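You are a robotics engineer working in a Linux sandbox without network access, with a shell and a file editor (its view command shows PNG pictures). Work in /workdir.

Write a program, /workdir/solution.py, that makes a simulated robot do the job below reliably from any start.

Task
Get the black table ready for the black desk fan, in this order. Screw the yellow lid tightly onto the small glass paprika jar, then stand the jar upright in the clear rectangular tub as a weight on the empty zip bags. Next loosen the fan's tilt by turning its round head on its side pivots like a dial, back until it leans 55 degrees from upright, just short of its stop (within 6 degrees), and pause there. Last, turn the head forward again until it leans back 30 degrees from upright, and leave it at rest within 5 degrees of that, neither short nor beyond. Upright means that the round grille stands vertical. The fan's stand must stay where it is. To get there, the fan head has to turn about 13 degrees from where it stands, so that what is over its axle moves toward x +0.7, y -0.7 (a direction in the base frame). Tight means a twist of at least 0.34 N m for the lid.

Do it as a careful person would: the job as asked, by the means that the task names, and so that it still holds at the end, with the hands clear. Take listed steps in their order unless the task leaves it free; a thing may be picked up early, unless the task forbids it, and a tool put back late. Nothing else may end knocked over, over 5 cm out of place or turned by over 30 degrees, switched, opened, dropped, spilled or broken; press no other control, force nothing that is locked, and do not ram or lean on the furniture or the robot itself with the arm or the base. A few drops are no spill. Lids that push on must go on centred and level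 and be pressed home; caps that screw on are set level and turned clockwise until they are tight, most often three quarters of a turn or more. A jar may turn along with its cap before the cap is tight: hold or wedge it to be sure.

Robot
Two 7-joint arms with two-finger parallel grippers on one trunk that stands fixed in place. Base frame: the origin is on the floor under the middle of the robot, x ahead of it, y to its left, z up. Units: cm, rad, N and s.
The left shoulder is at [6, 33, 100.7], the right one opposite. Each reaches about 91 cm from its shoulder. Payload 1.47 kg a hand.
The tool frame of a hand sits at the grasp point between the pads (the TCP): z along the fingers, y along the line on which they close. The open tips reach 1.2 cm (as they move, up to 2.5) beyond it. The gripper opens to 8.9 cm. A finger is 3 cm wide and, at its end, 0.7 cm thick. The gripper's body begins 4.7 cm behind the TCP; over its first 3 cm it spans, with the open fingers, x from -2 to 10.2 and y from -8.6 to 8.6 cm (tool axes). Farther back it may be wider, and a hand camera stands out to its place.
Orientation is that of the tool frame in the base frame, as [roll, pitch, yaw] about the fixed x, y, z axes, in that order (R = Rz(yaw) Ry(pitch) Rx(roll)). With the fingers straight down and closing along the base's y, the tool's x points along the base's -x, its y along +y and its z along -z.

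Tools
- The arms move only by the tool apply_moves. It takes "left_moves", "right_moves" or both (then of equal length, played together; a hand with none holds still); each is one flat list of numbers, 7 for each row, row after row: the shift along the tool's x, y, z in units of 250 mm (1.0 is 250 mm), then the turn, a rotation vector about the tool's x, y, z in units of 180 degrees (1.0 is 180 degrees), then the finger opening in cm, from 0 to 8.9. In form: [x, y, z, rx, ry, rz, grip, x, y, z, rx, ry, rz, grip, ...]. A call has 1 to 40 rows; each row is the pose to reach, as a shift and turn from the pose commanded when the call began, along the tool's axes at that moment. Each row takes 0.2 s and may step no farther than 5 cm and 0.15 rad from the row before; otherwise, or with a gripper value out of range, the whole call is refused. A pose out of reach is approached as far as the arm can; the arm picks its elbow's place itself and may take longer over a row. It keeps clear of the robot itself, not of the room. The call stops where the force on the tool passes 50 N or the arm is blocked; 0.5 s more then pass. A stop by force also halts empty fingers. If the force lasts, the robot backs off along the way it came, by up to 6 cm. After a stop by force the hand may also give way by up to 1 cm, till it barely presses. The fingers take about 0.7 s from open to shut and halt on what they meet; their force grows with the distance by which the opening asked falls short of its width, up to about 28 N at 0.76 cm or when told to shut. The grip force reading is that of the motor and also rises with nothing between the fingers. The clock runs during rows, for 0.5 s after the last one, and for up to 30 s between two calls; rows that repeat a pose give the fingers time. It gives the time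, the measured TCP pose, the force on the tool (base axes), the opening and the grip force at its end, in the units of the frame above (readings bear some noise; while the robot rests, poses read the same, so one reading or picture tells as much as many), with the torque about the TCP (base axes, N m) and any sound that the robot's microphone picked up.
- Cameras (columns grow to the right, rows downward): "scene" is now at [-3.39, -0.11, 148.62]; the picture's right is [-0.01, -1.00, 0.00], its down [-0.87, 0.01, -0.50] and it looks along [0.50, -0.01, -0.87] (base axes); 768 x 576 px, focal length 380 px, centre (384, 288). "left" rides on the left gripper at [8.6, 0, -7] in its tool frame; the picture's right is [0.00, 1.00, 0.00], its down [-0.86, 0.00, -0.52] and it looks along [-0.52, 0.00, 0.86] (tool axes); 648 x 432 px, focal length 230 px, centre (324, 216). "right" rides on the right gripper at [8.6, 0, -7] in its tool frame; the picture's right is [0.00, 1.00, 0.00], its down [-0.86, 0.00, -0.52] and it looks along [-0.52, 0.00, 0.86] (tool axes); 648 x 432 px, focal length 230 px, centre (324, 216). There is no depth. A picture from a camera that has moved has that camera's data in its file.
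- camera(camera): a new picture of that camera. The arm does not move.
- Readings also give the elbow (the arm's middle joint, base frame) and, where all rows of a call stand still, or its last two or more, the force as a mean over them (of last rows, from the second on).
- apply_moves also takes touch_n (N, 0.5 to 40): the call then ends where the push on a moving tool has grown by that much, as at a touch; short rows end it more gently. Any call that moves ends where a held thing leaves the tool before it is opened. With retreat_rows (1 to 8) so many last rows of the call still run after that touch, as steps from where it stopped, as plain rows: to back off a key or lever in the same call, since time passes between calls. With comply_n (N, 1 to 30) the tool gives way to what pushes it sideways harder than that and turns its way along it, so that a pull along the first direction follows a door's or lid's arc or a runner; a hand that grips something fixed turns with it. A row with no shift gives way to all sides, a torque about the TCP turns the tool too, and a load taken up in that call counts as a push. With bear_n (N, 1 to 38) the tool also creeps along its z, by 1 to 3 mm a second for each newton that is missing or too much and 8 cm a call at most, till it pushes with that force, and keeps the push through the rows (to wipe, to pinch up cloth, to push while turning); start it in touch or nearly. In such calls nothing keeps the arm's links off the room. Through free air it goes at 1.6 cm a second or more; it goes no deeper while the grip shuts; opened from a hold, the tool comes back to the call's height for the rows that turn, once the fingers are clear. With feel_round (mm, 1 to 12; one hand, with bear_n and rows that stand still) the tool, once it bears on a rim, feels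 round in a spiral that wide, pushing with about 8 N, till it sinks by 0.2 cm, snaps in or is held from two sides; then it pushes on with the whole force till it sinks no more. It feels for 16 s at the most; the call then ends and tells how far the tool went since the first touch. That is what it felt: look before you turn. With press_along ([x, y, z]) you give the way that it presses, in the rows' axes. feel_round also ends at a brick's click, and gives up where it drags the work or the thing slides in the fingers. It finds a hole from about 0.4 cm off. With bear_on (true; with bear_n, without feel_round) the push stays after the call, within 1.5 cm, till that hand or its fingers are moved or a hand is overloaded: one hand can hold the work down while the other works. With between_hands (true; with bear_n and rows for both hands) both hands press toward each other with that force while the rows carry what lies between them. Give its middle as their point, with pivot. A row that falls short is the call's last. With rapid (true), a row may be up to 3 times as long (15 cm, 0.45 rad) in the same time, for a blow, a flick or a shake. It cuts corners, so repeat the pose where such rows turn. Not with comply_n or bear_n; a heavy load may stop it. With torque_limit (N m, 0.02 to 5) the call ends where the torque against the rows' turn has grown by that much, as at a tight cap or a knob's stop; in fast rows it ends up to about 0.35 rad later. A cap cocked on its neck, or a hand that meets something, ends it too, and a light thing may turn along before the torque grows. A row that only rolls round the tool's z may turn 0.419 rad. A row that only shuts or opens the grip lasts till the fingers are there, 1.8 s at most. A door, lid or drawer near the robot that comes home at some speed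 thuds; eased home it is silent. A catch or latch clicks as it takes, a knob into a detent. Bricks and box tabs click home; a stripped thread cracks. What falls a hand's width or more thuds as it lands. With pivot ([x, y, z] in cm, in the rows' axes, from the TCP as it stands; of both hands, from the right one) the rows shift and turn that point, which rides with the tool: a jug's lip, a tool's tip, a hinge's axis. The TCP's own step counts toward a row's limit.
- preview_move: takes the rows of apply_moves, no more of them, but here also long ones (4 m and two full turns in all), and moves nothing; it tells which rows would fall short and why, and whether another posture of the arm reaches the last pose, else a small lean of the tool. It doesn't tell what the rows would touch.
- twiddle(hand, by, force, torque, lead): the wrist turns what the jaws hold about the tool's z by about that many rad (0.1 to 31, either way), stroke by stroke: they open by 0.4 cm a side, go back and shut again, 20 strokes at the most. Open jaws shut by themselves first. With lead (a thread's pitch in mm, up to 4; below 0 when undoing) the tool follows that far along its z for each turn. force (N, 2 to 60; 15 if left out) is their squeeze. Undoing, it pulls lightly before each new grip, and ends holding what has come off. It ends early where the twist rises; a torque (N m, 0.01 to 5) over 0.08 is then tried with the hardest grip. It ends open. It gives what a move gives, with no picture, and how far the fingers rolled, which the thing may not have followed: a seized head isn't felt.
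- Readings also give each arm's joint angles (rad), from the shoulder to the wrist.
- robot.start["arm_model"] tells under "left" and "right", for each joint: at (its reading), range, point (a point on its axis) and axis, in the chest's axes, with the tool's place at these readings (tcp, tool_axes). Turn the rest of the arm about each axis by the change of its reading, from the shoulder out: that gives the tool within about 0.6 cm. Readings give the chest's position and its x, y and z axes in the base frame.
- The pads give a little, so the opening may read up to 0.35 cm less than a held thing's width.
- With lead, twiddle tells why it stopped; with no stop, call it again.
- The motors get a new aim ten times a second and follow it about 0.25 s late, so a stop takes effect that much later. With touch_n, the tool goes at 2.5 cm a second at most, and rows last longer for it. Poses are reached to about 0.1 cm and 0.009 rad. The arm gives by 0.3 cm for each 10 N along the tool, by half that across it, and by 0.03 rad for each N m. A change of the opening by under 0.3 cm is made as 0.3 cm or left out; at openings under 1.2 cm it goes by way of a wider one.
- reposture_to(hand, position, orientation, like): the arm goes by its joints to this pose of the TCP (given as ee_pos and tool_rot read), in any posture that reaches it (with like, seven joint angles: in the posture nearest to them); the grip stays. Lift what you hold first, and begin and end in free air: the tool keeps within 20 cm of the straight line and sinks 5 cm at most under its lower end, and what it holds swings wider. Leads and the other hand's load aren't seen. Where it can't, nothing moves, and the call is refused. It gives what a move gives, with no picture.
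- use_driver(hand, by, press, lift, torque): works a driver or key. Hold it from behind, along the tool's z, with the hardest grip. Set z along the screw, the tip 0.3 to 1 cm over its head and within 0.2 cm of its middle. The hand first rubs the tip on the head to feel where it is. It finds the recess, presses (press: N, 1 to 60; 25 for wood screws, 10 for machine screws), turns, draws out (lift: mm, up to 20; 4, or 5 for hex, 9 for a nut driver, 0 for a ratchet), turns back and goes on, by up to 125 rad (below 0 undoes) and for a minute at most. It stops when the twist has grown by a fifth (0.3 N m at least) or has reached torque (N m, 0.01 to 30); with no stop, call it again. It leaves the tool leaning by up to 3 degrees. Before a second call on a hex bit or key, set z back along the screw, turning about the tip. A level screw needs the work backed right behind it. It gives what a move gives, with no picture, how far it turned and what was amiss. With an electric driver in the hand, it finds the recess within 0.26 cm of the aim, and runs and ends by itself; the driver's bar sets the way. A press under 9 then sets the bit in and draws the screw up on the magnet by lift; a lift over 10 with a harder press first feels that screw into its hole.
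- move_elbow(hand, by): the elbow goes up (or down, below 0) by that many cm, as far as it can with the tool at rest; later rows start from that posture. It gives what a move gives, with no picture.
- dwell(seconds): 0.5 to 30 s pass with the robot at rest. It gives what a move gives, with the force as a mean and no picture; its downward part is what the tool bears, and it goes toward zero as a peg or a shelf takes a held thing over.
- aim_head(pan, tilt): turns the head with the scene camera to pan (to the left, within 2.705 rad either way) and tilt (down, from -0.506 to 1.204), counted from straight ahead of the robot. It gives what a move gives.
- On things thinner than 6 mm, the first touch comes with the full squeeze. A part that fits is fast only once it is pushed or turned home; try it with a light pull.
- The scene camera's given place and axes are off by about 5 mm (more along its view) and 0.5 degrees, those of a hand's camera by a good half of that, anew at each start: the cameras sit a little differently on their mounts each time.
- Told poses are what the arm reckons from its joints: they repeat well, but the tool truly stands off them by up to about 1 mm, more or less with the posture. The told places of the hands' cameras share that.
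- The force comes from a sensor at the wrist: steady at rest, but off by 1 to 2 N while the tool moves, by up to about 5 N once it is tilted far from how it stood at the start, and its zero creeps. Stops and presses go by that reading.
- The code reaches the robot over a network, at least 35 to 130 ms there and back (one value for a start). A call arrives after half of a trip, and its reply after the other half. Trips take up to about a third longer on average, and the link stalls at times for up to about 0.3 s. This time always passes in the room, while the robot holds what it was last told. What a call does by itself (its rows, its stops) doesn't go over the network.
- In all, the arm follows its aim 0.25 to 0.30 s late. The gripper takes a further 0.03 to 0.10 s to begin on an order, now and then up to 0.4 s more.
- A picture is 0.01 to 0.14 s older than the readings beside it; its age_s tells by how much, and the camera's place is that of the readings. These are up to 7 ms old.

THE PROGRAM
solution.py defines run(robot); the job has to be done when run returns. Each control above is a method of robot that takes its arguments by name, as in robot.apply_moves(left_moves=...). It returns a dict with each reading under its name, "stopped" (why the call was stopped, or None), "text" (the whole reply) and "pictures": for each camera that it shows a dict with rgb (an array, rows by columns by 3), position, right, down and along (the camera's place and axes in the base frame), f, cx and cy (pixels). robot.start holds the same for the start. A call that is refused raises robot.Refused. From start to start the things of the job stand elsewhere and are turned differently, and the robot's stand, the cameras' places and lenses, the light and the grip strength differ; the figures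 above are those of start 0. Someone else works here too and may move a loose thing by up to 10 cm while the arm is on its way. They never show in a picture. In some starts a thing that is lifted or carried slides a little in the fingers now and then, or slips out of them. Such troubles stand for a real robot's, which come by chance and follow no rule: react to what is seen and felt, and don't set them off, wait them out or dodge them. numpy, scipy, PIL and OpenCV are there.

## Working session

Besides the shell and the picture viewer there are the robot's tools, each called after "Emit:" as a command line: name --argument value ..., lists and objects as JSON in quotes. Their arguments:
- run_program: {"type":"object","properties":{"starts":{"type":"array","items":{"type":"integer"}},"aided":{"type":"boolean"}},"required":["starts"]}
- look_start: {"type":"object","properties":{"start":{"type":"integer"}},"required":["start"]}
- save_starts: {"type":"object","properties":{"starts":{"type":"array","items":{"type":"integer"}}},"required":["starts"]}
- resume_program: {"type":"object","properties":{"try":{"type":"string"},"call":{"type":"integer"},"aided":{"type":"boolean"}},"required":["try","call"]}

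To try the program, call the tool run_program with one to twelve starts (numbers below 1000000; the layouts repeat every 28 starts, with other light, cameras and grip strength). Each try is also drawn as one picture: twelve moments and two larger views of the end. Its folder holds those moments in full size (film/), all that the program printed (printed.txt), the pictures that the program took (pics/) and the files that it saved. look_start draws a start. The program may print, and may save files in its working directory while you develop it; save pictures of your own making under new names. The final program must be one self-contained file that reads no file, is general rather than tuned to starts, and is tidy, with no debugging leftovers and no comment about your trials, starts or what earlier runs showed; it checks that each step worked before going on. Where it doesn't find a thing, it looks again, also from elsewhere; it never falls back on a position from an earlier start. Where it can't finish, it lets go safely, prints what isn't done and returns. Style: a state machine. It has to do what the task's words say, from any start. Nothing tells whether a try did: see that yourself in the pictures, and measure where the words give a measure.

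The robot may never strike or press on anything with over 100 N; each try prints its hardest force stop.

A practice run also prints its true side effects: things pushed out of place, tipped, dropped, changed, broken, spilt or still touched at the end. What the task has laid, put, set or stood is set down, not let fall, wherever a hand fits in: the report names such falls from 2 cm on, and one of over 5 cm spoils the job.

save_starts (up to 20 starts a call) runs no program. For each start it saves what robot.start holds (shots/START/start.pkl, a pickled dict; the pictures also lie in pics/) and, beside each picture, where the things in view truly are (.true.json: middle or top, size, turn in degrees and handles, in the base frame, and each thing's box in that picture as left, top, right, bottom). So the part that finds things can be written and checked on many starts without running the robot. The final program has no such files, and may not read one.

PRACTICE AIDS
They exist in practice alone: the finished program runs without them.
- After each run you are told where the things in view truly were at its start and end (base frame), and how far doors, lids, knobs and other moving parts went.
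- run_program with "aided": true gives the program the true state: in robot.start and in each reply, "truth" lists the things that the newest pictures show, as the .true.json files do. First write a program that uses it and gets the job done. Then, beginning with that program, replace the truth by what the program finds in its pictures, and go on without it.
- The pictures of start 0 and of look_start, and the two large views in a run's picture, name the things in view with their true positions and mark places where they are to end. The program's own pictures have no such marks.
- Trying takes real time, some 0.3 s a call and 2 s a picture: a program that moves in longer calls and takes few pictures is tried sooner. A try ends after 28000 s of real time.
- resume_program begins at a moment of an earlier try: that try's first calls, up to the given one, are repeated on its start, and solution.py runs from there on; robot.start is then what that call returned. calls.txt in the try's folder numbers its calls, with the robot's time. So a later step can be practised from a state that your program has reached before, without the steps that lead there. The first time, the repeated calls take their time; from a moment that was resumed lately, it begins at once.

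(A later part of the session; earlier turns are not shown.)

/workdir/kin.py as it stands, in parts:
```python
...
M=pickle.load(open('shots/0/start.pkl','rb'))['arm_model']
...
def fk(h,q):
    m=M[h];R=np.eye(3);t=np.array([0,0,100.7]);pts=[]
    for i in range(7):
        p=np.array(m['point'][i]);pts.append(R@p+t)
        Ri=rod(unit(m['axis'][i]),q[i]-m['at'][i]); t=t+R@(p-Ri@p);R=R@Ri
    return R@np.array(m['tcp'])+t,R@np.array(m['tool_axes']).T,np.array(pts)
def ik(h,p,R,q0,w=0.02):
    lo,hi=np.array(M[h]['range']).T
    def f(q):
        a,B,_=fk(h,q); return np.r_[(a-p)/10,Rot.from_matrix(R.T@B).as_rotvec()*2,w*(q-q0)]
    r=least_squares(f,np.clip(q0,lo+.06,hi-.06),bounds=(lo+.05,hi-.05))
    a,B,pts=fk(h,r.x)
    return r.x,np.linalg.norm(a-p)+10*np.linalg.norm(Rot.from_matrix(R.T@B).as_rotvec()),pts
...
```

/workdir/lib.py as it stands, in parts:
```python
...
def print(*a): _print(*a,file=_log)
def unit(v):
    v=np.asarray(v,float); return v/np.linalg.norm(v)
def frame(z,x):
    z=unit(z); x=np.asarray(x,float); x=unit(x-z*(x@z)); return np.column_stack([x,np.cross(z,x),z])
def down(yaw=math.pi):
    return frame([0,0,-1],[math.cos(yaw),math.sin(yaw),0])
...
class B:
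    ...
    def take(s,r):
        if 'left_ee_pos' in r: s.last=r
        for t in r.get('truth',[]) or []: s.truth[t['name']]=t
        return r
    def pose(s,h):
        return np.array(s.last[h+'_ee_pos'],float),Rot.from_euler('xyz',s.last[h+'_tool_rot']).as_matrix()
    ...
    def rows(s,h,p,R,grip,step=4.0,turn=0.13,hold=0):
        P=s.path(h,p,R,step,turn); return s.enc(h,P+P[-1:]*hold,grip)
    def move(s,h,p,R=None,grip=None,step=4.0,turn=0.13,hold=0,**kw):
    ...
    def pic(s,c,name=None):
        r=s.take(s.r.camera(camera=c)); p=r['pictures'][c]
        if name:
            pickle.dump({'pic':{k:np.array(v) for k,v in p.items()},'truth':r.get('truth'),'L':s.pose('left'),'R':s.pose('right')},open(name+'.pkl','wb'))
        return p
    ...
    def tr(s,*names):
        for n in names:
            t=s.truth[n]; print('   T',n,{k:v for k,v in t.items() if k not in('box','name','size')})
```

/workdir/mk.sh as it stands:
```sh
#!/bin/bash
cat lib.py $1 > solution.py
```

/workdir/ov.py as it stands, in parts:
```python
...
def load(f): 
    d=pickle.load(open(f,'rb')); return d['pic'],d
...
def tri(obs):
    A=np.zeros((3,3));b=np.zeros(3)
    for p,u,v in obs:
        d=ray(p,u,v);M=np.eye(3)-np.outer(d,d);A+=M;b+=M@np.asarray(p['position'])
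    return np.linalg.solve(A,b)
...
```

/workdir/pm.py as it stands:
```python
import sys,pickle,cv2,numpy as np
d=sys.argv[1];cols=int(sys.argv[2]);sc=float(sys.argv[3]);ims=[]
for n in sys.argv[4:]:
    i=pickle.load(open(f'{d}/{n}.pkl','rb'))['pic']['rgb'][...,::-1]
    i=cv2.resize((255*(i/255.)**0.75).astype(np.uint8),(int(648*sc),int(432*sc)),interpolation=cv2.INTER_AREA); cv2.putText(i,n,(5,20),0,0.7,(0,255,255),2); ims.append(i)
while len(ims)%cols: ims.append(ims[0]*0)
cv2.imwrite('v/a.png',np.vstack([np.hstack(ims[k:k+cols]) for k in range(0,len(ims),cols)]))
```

View /workdir/v/a.png

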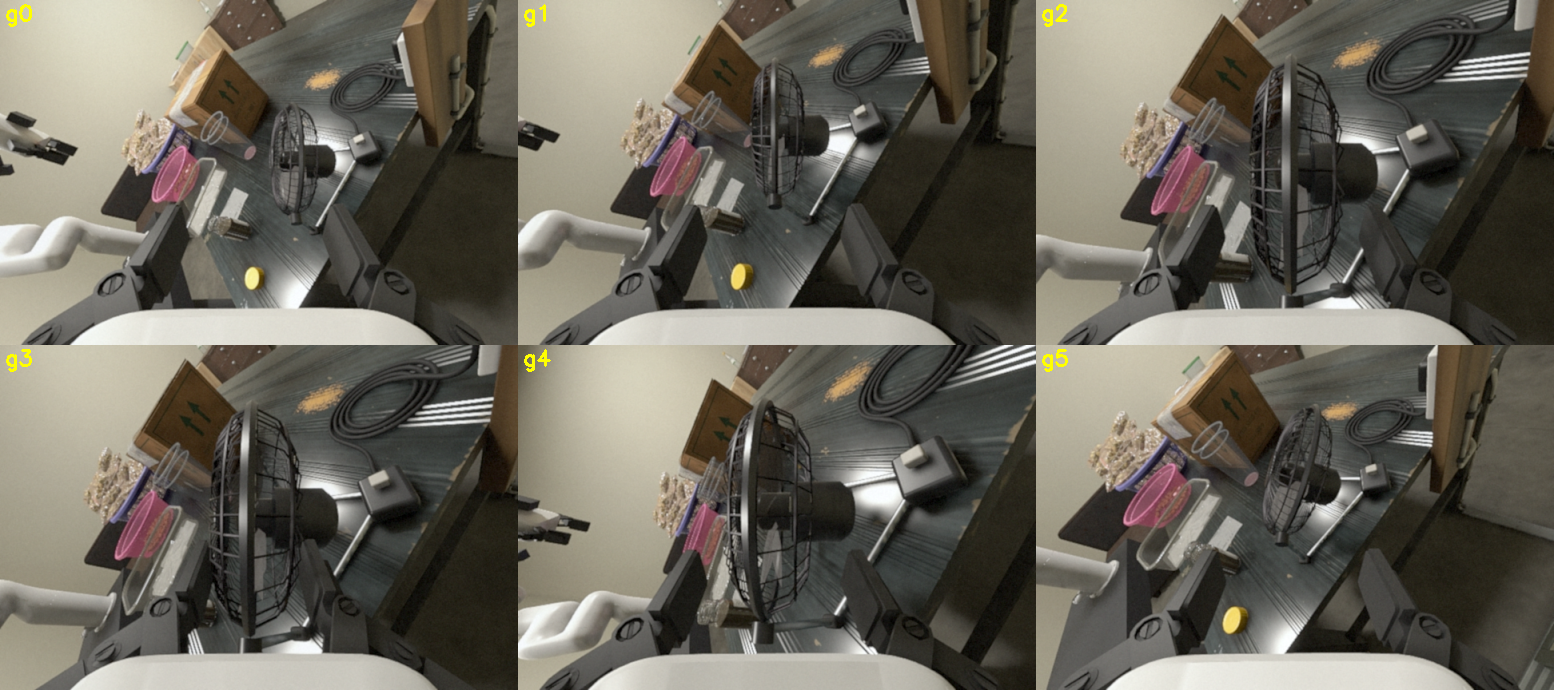

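```bash
cd /workdir && cat > t3.py <<'E'
from kin import *
from lib import join
np.set_printoptions(precision=2,suppress=True,linewidth=200)
for h in ('left','right'):
    print(h,np.array(M[h]['range']).T, M[h]['at']); print(fk(h,M[h]['at'])[2])
print('carry right')
for p in ([39.5,15.6,79],[39.5,25.6,79],[44.5,25.6,79],[44.5,25.6,88],[48,28,79],[48,28,88]):
    for yaw in (0,):
        q,e,pts=ik('right',np.array(p,float),down(yaw),np.array([-1,.8,0,1.2,0,1.2,0]),0.005); print(p,q,'%.2f'%e,pts[3])
print('carry left')
for p in ([37,-26,79],[48.6,-23,79],[43,-28,79],[43,-28,88],[50,-30,88]):
    q,e,pts=ik('left',np.array(p,float),down(0),np.array([1,.8,0,1.2,0,1.2,0]),0.005); print(p,q,'%.2f'%e,pts[3])
a=np.array([.713,.701,0]);b=np.array([.701,-.713,0]);z=np.array([0,0,1.])
print('backstop')
for piv in ([57.6,-24,82.6],[67.6,-24,82.6],[67.6,-14,82.6]):
  for t in (0.3,0.5,0.7):
    d=-z*math.cos(t)+a*math.sin(t); R=frame(d,b); p=np.array(piv)+2.5*a+13.4*b; p[2]=73.5; p=p-d*2.4
    q,e,pts=ik('right',p,R,np.array([0,.8,0,1.2,0,1.0,0]),0.005); print(piv,t,q,'%.2f'%e,pts[3])
print('left push')
for piv in ([57.6,-14,82.6],[57.6,-24,82.6],[67.6,-24,82.6]):
  for t in (0.45,0.7,0.9):
    d=-z*math.cos(t)+b*math.sin(t); R=frame(d,a); p=np.array(piv)-5.4*b-4*z-d*2.4
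    q,e,pts=ik('left',p,R,np.array([0.8,.8,0,1.2,0,1.0,0]),0.005); print(piv,t,q,'%.2f'%e,pts[3])
E
python t3.py
```

```text
left [[-3.05 -2.02 -3.05 -0.05 -3.05 -1.66 -3.05]
 [ 3.05  2.06  3.05  3.16  3.05  3.11  3.05]] [0.57823, -0.13509, 0.13561, 1.89386, 0.01833, 1.38178, -2.43316]
[[  6.    33.   100.7 ]
 [  6.    33.   100.7 ]
 [  2.69  35.16 129.73]
 [  6.62  31.75 130.43]
 [ 33.16   8.78 131.6 ]
 [ 33.16   8.78 131.6 ]
 [ 38.93   3.84 121.9 ]]
right [[-3.05 -2.02 -3.05 -0.05 -3.05 -1.66 -3.05]
 [ 3.05  2.06  3.05  3.16  3.05  3.11  3.05]] [-1.1287, -0.64996, 0.7573, 2.14623, 0.4297, 1.50657, 2.62864]
[[  6.   -33.   100.7 ]
 [  6.   -33.   100.7 ]
 [ -1.59 -16.97 124.03]
 [  2.97 -18.18 126.34]
 [ 34.73 -32.36 131.17]
 [ 34.73 -32.36 131.17]
 [ 41.35 -36.09 121.47]]
carry right
[39.5, 15.6, 79] [ 0.58  0.67  0.46  1.7  -0.38  0.86  1.2 ] 0.00 [ 23.09 -19.02 120.67]
[39.5, 25.6, 79] [ 0.86  0.94  0.31  1.18 -0.29  1.06  1.19] 0.00 [ 22.2  -11.78 113.88]
[44.5, 25.6, 79] [ 0.87  1.07  0.24  0.93 -0.23  1.16  1.08] 0.00 [ 23.17 -10.67 110.33]
[44.5, 25.6, 88] [ 0.89  1.    0.24  0.79 -0.2   1.37  1.06] 0.00 [ 22.32 -10.9  112.16]
[48, 28, 79] [ 0.97  1.35  0.    0.4  -0.    1.35  0.97] 1.05 [ 22.88  -8.51 101.91]
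[48, 28, 88] [ 0.97  1.22  0.    0.4  -0.    1.46  0.97] 1.65 [ 22.63  -8.86 105.87]
carry left
[37, -26, 79] [ 1.21  0.89 -0.18  1.25  0.17  1.02  1.  ] 0.00 [ 16.15   9.05 115.16]
[48.6, -23, 79] [ 0.99  1.08 -0.15  0.9   0.15  1.17  0.86] 0.00 [ 22.07   9.74 110.  ]
[43, -28, 79] [ 1.08  1.15 -0.13  0.76  0.13  1.23  0.98] 0.00 [ 20.25   7.86 107.82]
[43, -28, 88] [ 1.04  1.18 -0.08  0.45  0.07  1.51  1.01] 0.01 [ 20.98   8.08 107.05]
[50, -30, 88] [ 0.96  1.23  0.    0.4  -0.    1.38  0.96] 3.40 [ 22.82   8.92 105.49]
backstop
[57.6, -24, 82.6] 0.3 [-0.03  0.68  0.01  1.78  0.44  0.51  0.4 ] 0.00 [ 28.52 -33.75 120.16]
[57.6, -24, 82.6] 0.5 [-0.26  0.67  0.24  1.88  0.71  0.36  0.06] 0.00 [ 27.8  -37.48 120.47]
[57.6, -24, 82.6] 0.7 [-0.44  0.71  0.41  1.9   1.12  0.32 -0.42] 0.00 [ 27.42 -40.79 119.85]
[67.6, -24, 82.6] 0.3 [-0.04  1.01  0.    1.19  0.32  0.76  0.54] 0.00 [ 33.54 -34.12 111.95]
[67.6, -24, 82.6] 0.5 [-0.17  0.95  0.15  1.38  0.5   0.55  0.3 ] 0.00 [ 32.55 -36.8  113.63]
[67.6, -24, 82.6] 0.7 [-0.37  0.96  0.39  1.48  0.68  0.4  -0.01] 0.00 [ 31.73 -40.85 113.46]
[67.6, -14, 82.6] 0.3 [ 0.12  1.02 -0.01  1.18  0.3   0.73  0.7 ] 0.00 [ 33.51 -29.89 111.65]
[67.6, -14, 82.6] 0.5 [-0.    0.94  0.14  1.39  0.48  0.47  0.45] 0.00 [ 32.8  -32.39 113.65]
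[67.6, -14, 82.6] 0.7 [-0.23  0.97  0.43  1.52  0.64  0.26  0.14] 0.00 [ 32.62 -37.07 113.4 ]
left push
[57.6, -14, 82.6] 0.45 [ 1.04  0.57 -0.29  1.94  0.63  0.24  1.02] 0.00 [ 17.43  16.38 122.59]
[57.6, -14, 82.6] 0.7 [ 0.46  0.61  0.41  2.1   0.66 -0.3   0.79] 0.00 [ 23.59  21.98 122.03]
[57.6, -14, 82.6] 0.9 [ 0.27  0.74  0.55  2.21  0.24 -0.65  1.03] 0.00 [ 27.51  24.15 119.27]
[57.6, -24, 82.6] 0.45 [ 1.16  0.78 -0.36  1.61  0.52  0.37  1.28] 0.00 [ 17.29  11.65 118.09]
[57.6, -24, 82.6] 0.7 [ 1.02  0.75 -0.08  1.76  0.89 -0.09  0.84] 0.00 [ 18.78  12.95 118.6 ]
[57.6, -24, 82.6] 0.9 [ 0.61  0.85  0.42  1.87  0.54 -0.54  0.91] 0.00 [ 25.39  16.92 116.56]
[67.6, -24, 82.6] 0.45 [ 0.92  1.01 -0.27  1.17  0.42  0.56  1.29] 0.00 [ 23.85  12.1  112.12]
[67.6, -24, 82.6] 0.7 [ 0.9   0.93 -0.14  1.43  0.73  0.11  0.94] 0.00 [ 23.15  12.62 113.97]
[67.6, -24, 82.6] 0.9 [ 0.55  0.99  0.39  1.52  0.62 -0.31  0.7 ] 0.00 [ 28.11  17.09 112.69]
```

```bash
cd /workdir && cat > e7.py <<'E'
def run(robot):
    b=B(robot)
    b.move('left',[35,25,110],down(-1))
    b.pic('scene')
    F=b.truth['fan head']
    piv=np.array(F['pivot']); a=unit(F['axis']); z=np.array([0,0,1.]); bk=np.cross(a,z)
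    TIP=2.4
    def head(th,r,n):
        t=math.radians(th);up=bk*math.sin(t)+z*math.cos(t);nn=-bk*math.cos(t)+z*math.sin(t)
        return piv+up*r+nn*n
    def q(h,p,R,**kw):
        return b.take(robot.apply_moves(**{h+'_moves':b.rows(h,p,R,0,step=kw.pop('step',4),hold=kw.pop('hold',0))},**kw))
    def push(h,R,start,approach,sign,n,foot):
        b.move(h,start-approach*3-R[:,2]*TIP,R,grip=0)
        r=b.take(robot.dwell(seconds=0.5)); f0=np.array(r[h+'_wrist_force']); g0=np.array(r['right_wrist_force'])
        r=q(h,start+approach*1.5-R[:,2]*TIP,R,touch_n=2,step=0.15); print(r['stopped'])
        for k in range(n):
            tip=b.pose(h)[0]+R[:,2]*TIP
            f=f0-np.array(r[h+'_wrist_force'])
            d=tip-piv; d-=a*(d@a); rad=unit(d); tan=np.cross(a,rad)*sign
            T=b.truth['fan head']; t=math.radians(T['now'])
            print('tip b %.2f z %.2f up %.2f n %.2f  F a %.1f b %.1f z %.1f  t %.1f r %.1f tau %.2f | th'%(d@bk,d[2],d@bk*math.sin(t)+d[2]*math.cos(t),-d@bk*math.cos(t)+d[2]*math.sin(t),f@a,f@bk,f[2],f@tan,f@rad,np.cross(d,f)@a/100),T['now'],T['pivot'],T['axis'],np.round(np.array(r['right_wrist_force'])-g0,1))
            want=unit(bk*foot-z*10.6-d)
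            fr=max(f@tan,3)*(want@rad)/(want@tan)
            dr=np.clip((fr-f@rad)/60,-0.15,0.15)
            if (T['now']-(55 if sign>0 else 30))*sign>0: break
            r=q(h,b.pose(h)[0]+tan*0.3+rad*dr,R,hold=2)
        b.move(h,b.pose(h)[0]-approach*5,R)
        b.pic('scene'); print(b.truth['fan head'])
    R=frame(-z+0.15*unit(piv*[1,1,0]-[6,-33,0]),a)
    b.move('right',[45,-25,108],R,grip=0)
    b.move('right',head(42,8.2,1)+[0,0,12],R)
    push('right',R,head(42,8.2,1),-z,1,16,7.5)
    d=-z*math.cos(.5)+a*math.sin(.5); R=frame(d,bk)
    stop=piv+2.5*a+13.4*bk; stop[2]=73.2; stop=stop-d*TIP
    b.move('right',stop+bk*3+z*22,R)
    b.move('right',stop+bk*1.5+z*4,R)
    b.pic('right','b0')
    b.move('right',stop+bk*1.5,R,touch_n=4,step=0.5)
    b.move('right',stop,R,step=0.2); b.tr('fan head')
    b.pic('right','b1')
    R=frame(-z*math.cos(.6)+bk*math.sin(.6),a)
    b.move('left',head(55,-6.5,2.4)-R[:,2]*22,R,grip=0)
    b.pic('left','b2')
    push('left',R,head(55,-6.5,2.4),R[:,2],-1,26,0.5)
    b.pic('left','b3'); b.pic('right','b4')
    b.move('right',stop+bk*1.5,step=0.5,p=None) if 0 else b.move('right',stop+bk*1.5)
    b.move('right',stop+bk*3+z*22)
E
./mk.sh e7.py
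```

```text
(no output)
```

Emit:
run_program --starts '[0]' --aided true

```text
start 0: the program ran to its end; ended at 82 s after 52 calls; force stops 0; side effects: none; picture: runs/012_start0/film.png
truly, at the start (base frame, cm): paprika jar middle [44.4, -13.2, 77.0], turned -164.0 degrees; clear tub middle [41.1, 11.7, 75.2], turned 106.0 degrees; fan head middle [62.9, -24.3, 82.2], turned to 42.0 degrees (shut 0.0, open 60.0); fan rotor middle [62.7, -24.1, 82.5], turned to -0.0 degrees (shut 0.0, open 360.0); zip bag middle [37.8, 9.3, 72.5]; zip bag middle [41.4, 10.5, 72.7]; zip bag middle [37.1, 8.8, 72.4]; zip bag middle [41.5, 11.9, 72.6]; lid middle [40.0, -23.0, 72.9], turned -90.0 degrees; zip bag middle [43.9, 13.1, 72.5]; clear cup middle [62.7, 3.6, 79.5], turned -90.0 degrees; zip bag middle [46.1, 12.0, 72.6]; zip bag middle [45.4, -3.7, 72.1]; zip bag middle [46.1, 12.4, 72.4]; box front flap middle [66.2, 25.1, 92.7], turned to -0.0 degrees (shut 0.0, open 170.0); glove pack middle [68.3, 25.3, 92.2], its own corners [[59.0, 29.7, 86.6], [61.9, 17.1, 86.6], [81.7, 21.7, 93.1], [78.7, 34.4, 93.1]], 84% lying open
truly, at the end (base frame, cm): paprika jar middle [44.4, -13.2, 77.0], turned -164.0 degrees; clear tub middle [41.1, 11.7, 75.2], turned 106.0 degrees; fan head middle [63.0, -24.4, 82.3], turned to 29.4 degrees (shut 0.0, open 60.0); fan rotor middle [62.7, -24.1, 82.5], turned to -0.0 degrees (shut 0.0, open 360.0); desk fan middle [65.7, -27.1, 77.7], turned -135.0 degrees; lid middle [40.0, -23.0, 72.9], turned -90.0 degrees; desk fan plug middle [86.0, -31.0, 80.5], turned 180.0 degrees; zip bag middle [45.4, -3.7, 72.1]; fan switch middle [72.5, -28.0, 74.7], slid to 0.0 (shut 0.0, open 1.4); clear cup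 middle [62.7, 3.6, 79.5], turned -90.0 degrees; desk fan cord middle [85.1, -20.8, 72.5]; zip bag middle [46.1, 12.0, 72.6]; zip bag middle [46.1, 12.4, 72.4]; zip bag middle [41.4, 10.5, 72.7]; zip bag middle [37.8, 9.3, 72.5]; zip bag middle [37.1, 8.8, 72.4]
truly, parts that move: fan head turns from 0 (shut) to 60 (open) degrees: 42 at the start, 29.4 to 56.9 on the way, 29.4 at the end; fan rotor turns from 0 (shut) to 360 (open) degrees: -0 at the start, -0.1 to -0 on the way, -0 at the end; box front flap turns from 0 (shut) to 170 (open) degrees: -0 at the start, -0 to -0 on the way, -0 at the end; fan switch slides from 0 (shut) to 14 (open) mm: 0 at the start, 0 to 0 on the way, 0 at the end
```

```bash
cd /workdir && cut -c1-230 runs/012_start0/log.txt; python pm.py runs/012_start0 3 0.8 b0 b1 b2 b3 b4
```

```text
move left [ 35  25 110] err 0.02 stop None F [0.0, -0.4, -0.2] M [0.07, -0.02, 0.0] w 8.88 q [0.122, -0.595, 0.099, 2.19, 0.058, 1.543, -0.794] el [-6.09, 34.01, 127.89]
move right [ 45 -25 108] err 0.12 stop None F [-0.1, -0.3, 0.0] M [0.05, -0.01, 0.01] w 0.0 q [-0.175, -0.417, 0.311, 2.142, 0.131, 1.25, -0.695] el [-0.91, -30.2, 129.5]
move right [ 66.03 -27.38 101.36] err 0.08 stop None F [-0.7, -0.3, -0.3] M [0.06, -0.09, 0.0] w 0.0 q [-0.176, 0.325, 0.318, 1.548, -0.099, 1.134, -0.627] el [20.11, -33.79, 126.89]
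move right [ 65.68 -27.43  94.74] err 0.10 stop None F [-0.3, -0.2, 0.4] M [0.02, -0.04, 0.0] w 0.0 q [-0.173, 0.356, 0.305, 1.693, -0.122, 0.965, -0.62] el [20.9, -34.0, 126.4]
stopped in row 22 (right hand): the force on the tool changed by as much as was asked; the commanded pose now lies on the row's line, as far along as the tool got
tip b 4.78 z 6.97 up 8.38 n 1.11  F a 0.1 b 0.4 z -0.9  t 0.8 r -0.5 tau 0.07 | th 42.0 [62.7, -24.0, 82.6] [0.71, 0.7, 0.0] [-0.3  0.2  0.9]
tip b 4.98 z 6.97 up 8.51 n 0.96  F a 0.7 b 1.3 z -3.2  t 2.9 r -1.9 tau 0.25 | th 42.0 [62.7, -24.0, 82.6] [0.71, 0.7, 0.0] [-1.4  0.4  3.2]
tip b 5.12 z 6.99 up 8.62 n 0.88  F a 0.6 b 2.7 z -5.5  t 5.4 r -2.8 tau 0.47 | th 42.1 [62.7, -24.0, 82.6] [0.71, 0.7, 0.0] [-2.3  1.5  5.5]
tip b 5.29 z 6.96 up 8.70 n 0.74  F a 0.0 b 3.1 z -8.3  t 7.5 r -4.7 tau 0.66 | th 42.1 [62.7, -24.0, 82.6] [0.71, 0.7, 0.0] [-2.2  2.2  8.3]
tip b 5.51 z 6.90 up 8.80 n 0.66  F a 0.6 b 4.1 z -10.7  t 9.9 r -5.8 tau 0.87 | th 42.9 [62.7, -24.0, 82.6] [0.71, 0.7, 0.0] [-3.3  2.5 10.7]
tip b 5.78 z 6.67 up 8.80 n 0.63  F a 0.4 b 3.2 z -11.0  t 9.7 r -6.2 tau 0.85 | th 45.0 [62.7, -24.0, 82.6] [0.71, 0.7, 0.0] [-2.6  2.  11. ]
tip b 5.94 z 6.51 up 8.78 n 0.65  F a 1.2 b 3.2 z -11.5  t 10.1 r -6.3 tau 0.89 | th 46.6 [62.7, -24.0, 82.6] [0.71, 0.7, 0.0] [-3.1  1.5 11.5]
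tip b 6.17 z 6.33 up 8.81 n 0.68  F a 1.1 b 3.3 z -11.9  t 10.7 r -6.2 tau 0.94 | th 48.7 [62.7, -24.0, 82.6] [0.71, 0.7, 0.0] [-3.1  1.6 11.9]
tip b 6.40 z 6.07 up 8.80 n 0.66  F a 0.7 b 2.4 z -11.7  t 10.1 r -6.3 tau 0.89 | th 50.8 [62.7, -24.0, 82.6] [0.71, 0.7, 0.0] [-2.2  1.2 11.7]
tip b 6.61 z 5.83 up 8.78 n 0.68  F a 1.2 b 2.3 z -11.5  t 10.2 r -5.9 tau 0.90 | th 53.0 [62.7, -24.0, 82.6] [0.71, 0.7, 0.0] [-2.5  0.8 11.5]
tip b 6.81 z 5.60 up 8.79 n 0.68  F a 1.2 b 1.1 z -11.9  t 9.9 r -6.7 tau 0.87 | th 55.0 [62.7, -24.0, 82.6] [0.71, 0.7, 0.0] [-1.6 -0.1 11.9]
tip b 7.00 z 5.38 up 8.80 n 0.67  F a 0.6 b 0.9 z -12.2  t 10.2 r -6.7 tau 0.90 | th 56.8 [62.7, -24.0, 82.6] [0.71, 0.7, 0.0] [-1.1  0.2 12.2]
move right [ 67.43 -28.87  95.35] err 1.02 stop None F [-0.2, -0.6, 0.3] M [0.08, -0.01, 0.01] w 0.0 q [-0.183, 0.414, 0.291, 1.618, -0.119, 0.991, -0.649] el [22.4, -34.5, 125.5]
{'name': 'fan head', 'centre': [62.9, -24.2, 82.1], 'handles': [[67.8, -29.3, 87.4]], 'moves': 'turns', 'axis': [0.71, 0.7, 0.0], 'pivot': [62.7, -24.0, 82.6], 'now': 56.8, 'shut_open': [0.0, 60.0]}
move right [ 75.17 -34.73  97.31] err 0.06 stop None F [-0.3, -0.1, 0.1] M [0.0, -0.01, 0.01] w 0.0 q [-0.237, 0.552, 0.147, 1.408, 0.394, 0.904, 0.468] el [25.4, -36.9, 122.89]
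move right [ 74.12 -33.66  79.31] err 0.18 stop None F [0.1, -0.2, 0.7] M [-0.02, 0.05, 0.02] w 0.0 q [-0.246, 0.757, 0.209, 1.604, 0.499, 0.518, 0.271] el [29.4, -37.8, 118.39]
move right [ 74.12 -33.66  75.31] err 0.10 stop None F [-0.1, -0.5, 0.7] M [0.04, 0.03, 0.03] w 0.0 q [-0.264, 0.845, 0.234, 1.59, 0.522, 0.459, 0.218] el [30.69, -38.4, 116.4]
move right [ 73.07 -32.59  75.31] err 0.05 stop None F [0.9, -1.7, 0.4] M [0.06, 0.01, 0.03] w 0.0 q [-0.25, 0.808, 0.239, 1.655, 0.531, 0.417, 0.223] el [30.21, -37.9, 117.3]
   T fan head {'centre': [62.9, -24.2, 82.1], 'handles': [[67.8, -29.3, 87.4]], 'moves': 'turns', 'axis': [0.71, 0.7, 0.0], 'pivot': [62.7, -24.0, 82.6], 'now': 56.8, 'shut_open': [0.0, 60.0]}
move left [ 49.27 -10.38  99.  ] err 0.09 stop None F [1.4, -1.3, 1.5] M [0.26, 0.25, 0.0] w 0.0 q [0.037, 0.175, 0.763, 2.07, -0.284, 0.354, 1.768] el [14.7, 29.1, 128.92]
move left [ 55.85 -17.06  85.29] err 0.12 stop None F [1.0, -1.2, 1.5] M [0.23, 0.21, 0.02] w 0.0 q [0.414, 0.686, 0.384, 1.717, -0.733, 0.229, 2.093] el [25.7, 22.21, 120.29]
stopped in row 21 (left hand): the force on the tool changed by as much as was asked; the commanded pose now lies on the row's line, as far along as the tool got
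tip b -6.81 z -1.46 up -6.50 n 2.51  F a -0.1 b 0.3 z -0.6  t 0.6 r -0.2 tau -0.05 | th 56.8 [62.6, -24.0, 82.6] [0.71, 0.7, 0.0] [-0.1  0.1  0.1]
tip b -6.78 z -1.50 up -6.50 n 2.46  F a 0.0 b 2.0 z -3.9  t 4.2 r -1.1 tau -0.29 | th 56.8 [62.6, -24.0, 82.6] [0.71, 0.7, 0.0] [-0.2  0.2  0.2]
tip b -6.71 z -1.54 up -6.46 n 2.38  F a 0.4 b 4.3 z -7.3  t 8.1 r -2.6 tau -0.56 | th 56.8 [62.6, -24.0, 82.6] [0.71, 0.7, 0.0] [ 0.5 -0.8  0.1]
tip b -6.62 z -1.57 up -6.39 n 2.33  F a -0.1 b 7.9 z -10.9  t 12.4 r -5.2 tau -0.85 | th 56.6 [62.7, -24.1, 82.6] [0.71, 0.7, 0.0] [ 2.2 -1.4  0. ]
tip b -6.53 z -1.75 up -6.36 n 2.30  F a 0.4 b 7.6 z -11.5  t 13.1 r -4.3 tau -0.88 | th 55.1 [62.7, -24.1, 82.6] [0.71, 0.7, 0.0] [ 2.  -2.1  0. ]
tip b -6.45 z -2.10 up -6.39 n 2.27  F a 0.3 b 7.2 z -11.3  t 13.0 r -3.4 tau -0.88 | th 52.4 [62.8, -24.1, 82.6] [0.71, 0.7, 0.0] [ 2.3 -2.3  0.1]
tip b -6.35 z -2.42 up -6.39 n 2.31  F a -0.1 b 8.3 z -11.2  t 13.4 r -3.8 tau -0.91 | th 49.2 [62.8, -24.1, 82.6] [0.71, 0.7, 0.0] [ 2.4 -2.2 -0.1]
tip b -6.25 z -2.64 up -6.39 n 2.27  F a 0.3 b 7.9 z -11.2  t 13.4 r -2.9 tau -0.91 | th 47.5 [62.8, -24.2, 82.6] [0.71, 0.7, 0.0] [ 2.5 -2.3  0. ]
tip b -6.13 z -3.05 up -6.46 n 2.26  F a -0.4 b 8.1 z -11.3  t 13.7 r -2.2 tau -0.94 | th 44.2 [62.8, -24.2, 82.6] [0.71, 0.7, 0.0] [ 2.4 -2.3 -0.2]
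tip b -6.00 z -3.36 up -6.49 n 2.28  F a 0.1 b 8.6 z -10.2  t 13.1 r -2.5 tau -0.90 | th 41.4 [62.8, -24.2, 82.6] [0.71, 0.7, 0.0] [ 2.3 -2.4  0.3]
tip b -5.86 z -3.63 up -6.52 n 2.24  F a 0.5 b 8.6 z -10.1  t 13.1 r -2.0 tau -0.91 | th 39.3 [62.8, -24.2, 82.6] [0.71, 0.71, 0.0] [ 3.2 -2.5  0. ]
tip b -5.74 z -3.86 up -6.55 n 2.23  F a 0.3 b 9.0 z -10.2  t 13.5 r -1.8 tau -0.93 | th 37.3 [62.8, -24.2, 82.6] [0.71, 0.71, 0.0] [ 3.2 -2.4  0. ]
tip b -5.57 z -4.19 up -6.60 n 2.24  F a 0.6 b 8.2 z -10.0  t 12.9 r -0.5 tau -0.90 | th 34.3 [62.8, -24.2, 82.6] [0.71, 0.71, 0.0] [ 2.6 -2.7  0.1]
tip b -5.35 z -4.41 up -6.57 n 2.21  F a 0.6 b 8.3 z -9.4  t 12.5 r -0.4 tau -0.87 | th 31.9 [62.8, -24.2, 82.6] [0.71, 0.71, 0.0] [ 3.4 -2.6  0.2]
tip b -5.22 z -4.63 up -6.60 n 2.28  F a 0.2 b 9.8 z -9.8  t 13.8 r -0.8 tau -0.96 | th 29.4 [62.8, -24.3, 82.6] [0.71, 0.71, 0.0] [ 3.3 -3.   0. ]
move left [ 56.08 -17.33  84.08] err 0.75 stop None F [1.3, -1.3, 1.2] M [0.24, 0.24, -0.01] w 0.0 q [0.471, 0.724, 0.319, 1.686, -0.724, 0.208, 2.103] el [25.89, 21.01, 119.3]
{'name': 'fan head', 'centre': [63.0, -24.4, 82.3], 'handles': [[65.7, -27.1, 90.3]], 'moves': 'turns', 'axis': [0.71, 0.71, 0.0], 'pivot': [62.6, -24.0, 82.6], 'now': 29.4, 'shut_open': [0.0, 60.0]}
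move right [ 74.12 -33.66  75.31] err 0.10 stop None F [-0.2, -0.4, 0.5] M [0.03, -0.01, 0.01] w 0.0 q [-0.253, 0.841, 0.225, 1.593, 0.517, 0.456, 0.227] el [30.7, -38.22, 116.41]
move right [ 75.17 -34.73  97.31] err 0.09 stop None F [-0.1, -0.2, 0.4] M [0.0, 0.01, 0.0] w 0.0 q [-0.229, 0.548, 0.134, 1.412, 0.403, 0.904, 0.461] el [25.31, -36.81, 123.02]
```

View /workdir/v/a.png

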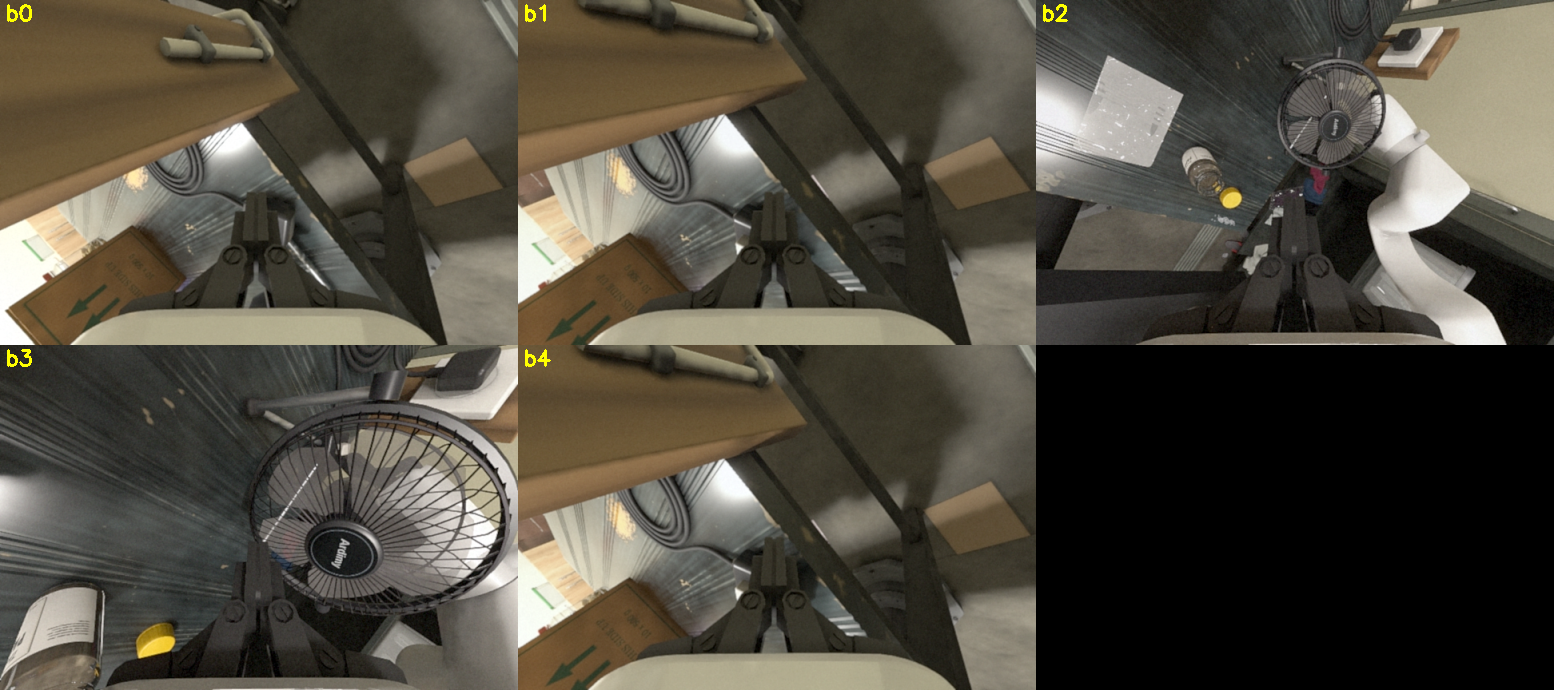

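```bash
cd /workdir && ls runs/012_start0/film runs/012_start0/pics; python - <<'E'
from ov import *
p,_=load('runs/004_start0/g0.pkl'); q,_=load('runs/004_start0/g5.pkl');r,_=load('runs/012_start0/b2.pkl')
ims=[cv2.resize(x['rgb'][:220,400:,::-1],None,fx=2.2,fy=2.2,interpolation=cv2.INTER_CUBIC) for x in (p,q,r)]
cv2.imwrite('v/a.png',np.hstack(ims))
E
```

```text
runs/012_start0/film:
00_0s.png
01_4s.png
02_21s.png
03_26s.png
04_31s.png
05_36s.png
06_52s.png
07_59s.png
08_64s.png
09_70s.png
10_79s.png
11_82s.png

runs/012_start0/pics:
000_left.json
000_left.png
000_right.json
000_right.png
000_scene.json
000_scene.png
002_scene.json
002_scene.png
025_scene.json
025_scene.png
029_right.json
029_right.png
032_right.json
032_right.png
035_left.json
035_left.png
058_scene.json
058_scene.png
059_left.json
059_left.png
060_right.json
060_right.png
```

View /workdir/v/a.png

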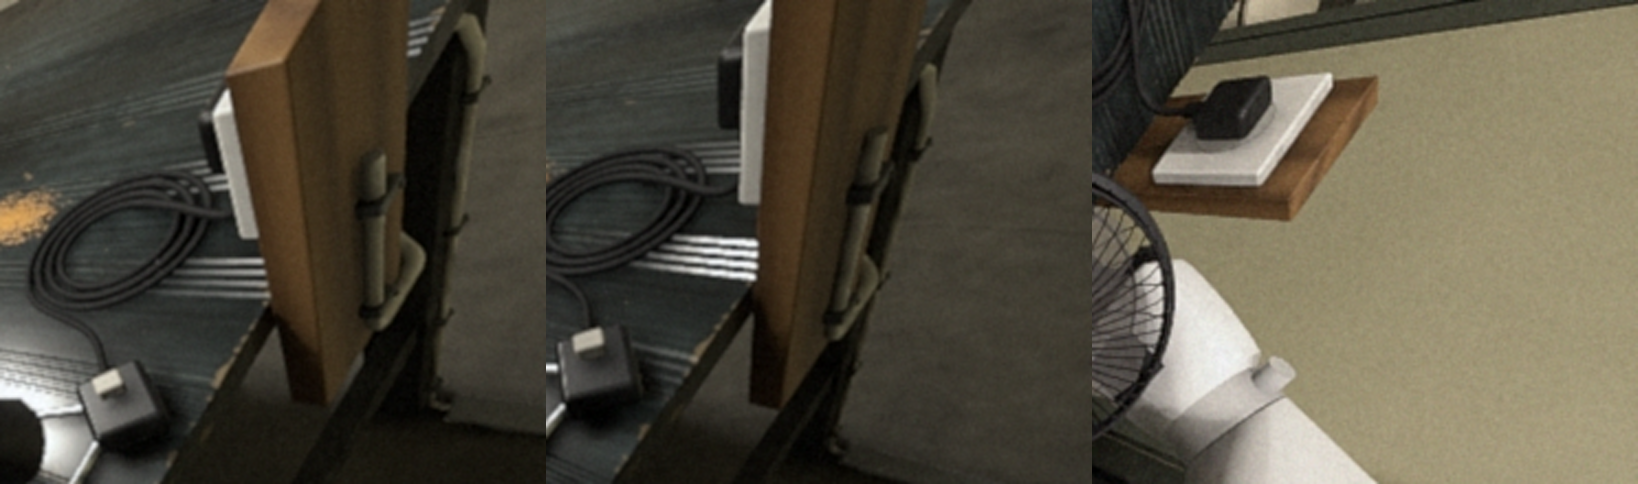

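```bash
cd /workdir && python - <<'E'
from ov import *
p,_=load('runs/004_start0/g0.pkl'); q,_=load('runs/004_start0/g5.pkl');r,_=load('runs/012_start0/b2.pkl')
f=lambda P,k,u,v:(P,400+(u-546*k)/2.2,v/2.2)
print('top near front',tri([f(p,0,227,76),f(r,2,1289,206)]))
print('top near back',tri([f(p,0,288,61),f(r,2,1292,221)]))
print('bottom near',tri([f(p,0,327,403),f(q,1,780,408)]), tri([f(p,0,293,402),f(q,1,752,402)]))
print('conduit top',tri([f(p,0,375,152),f(q,1,877,130)]))
E
```

```text
top near front [ 80.45452279 -32.55008593  87.20184782]
top near back [ 80.83045234 -34.37460979  86.96939475]
bottom near [ 81.46719311 -33.92037769  59.69692613] [ 80.12293648 -32.68794284  61.61072505]
conduit top [ 86.7175136  -34.53610443  76.4174389 ]
```

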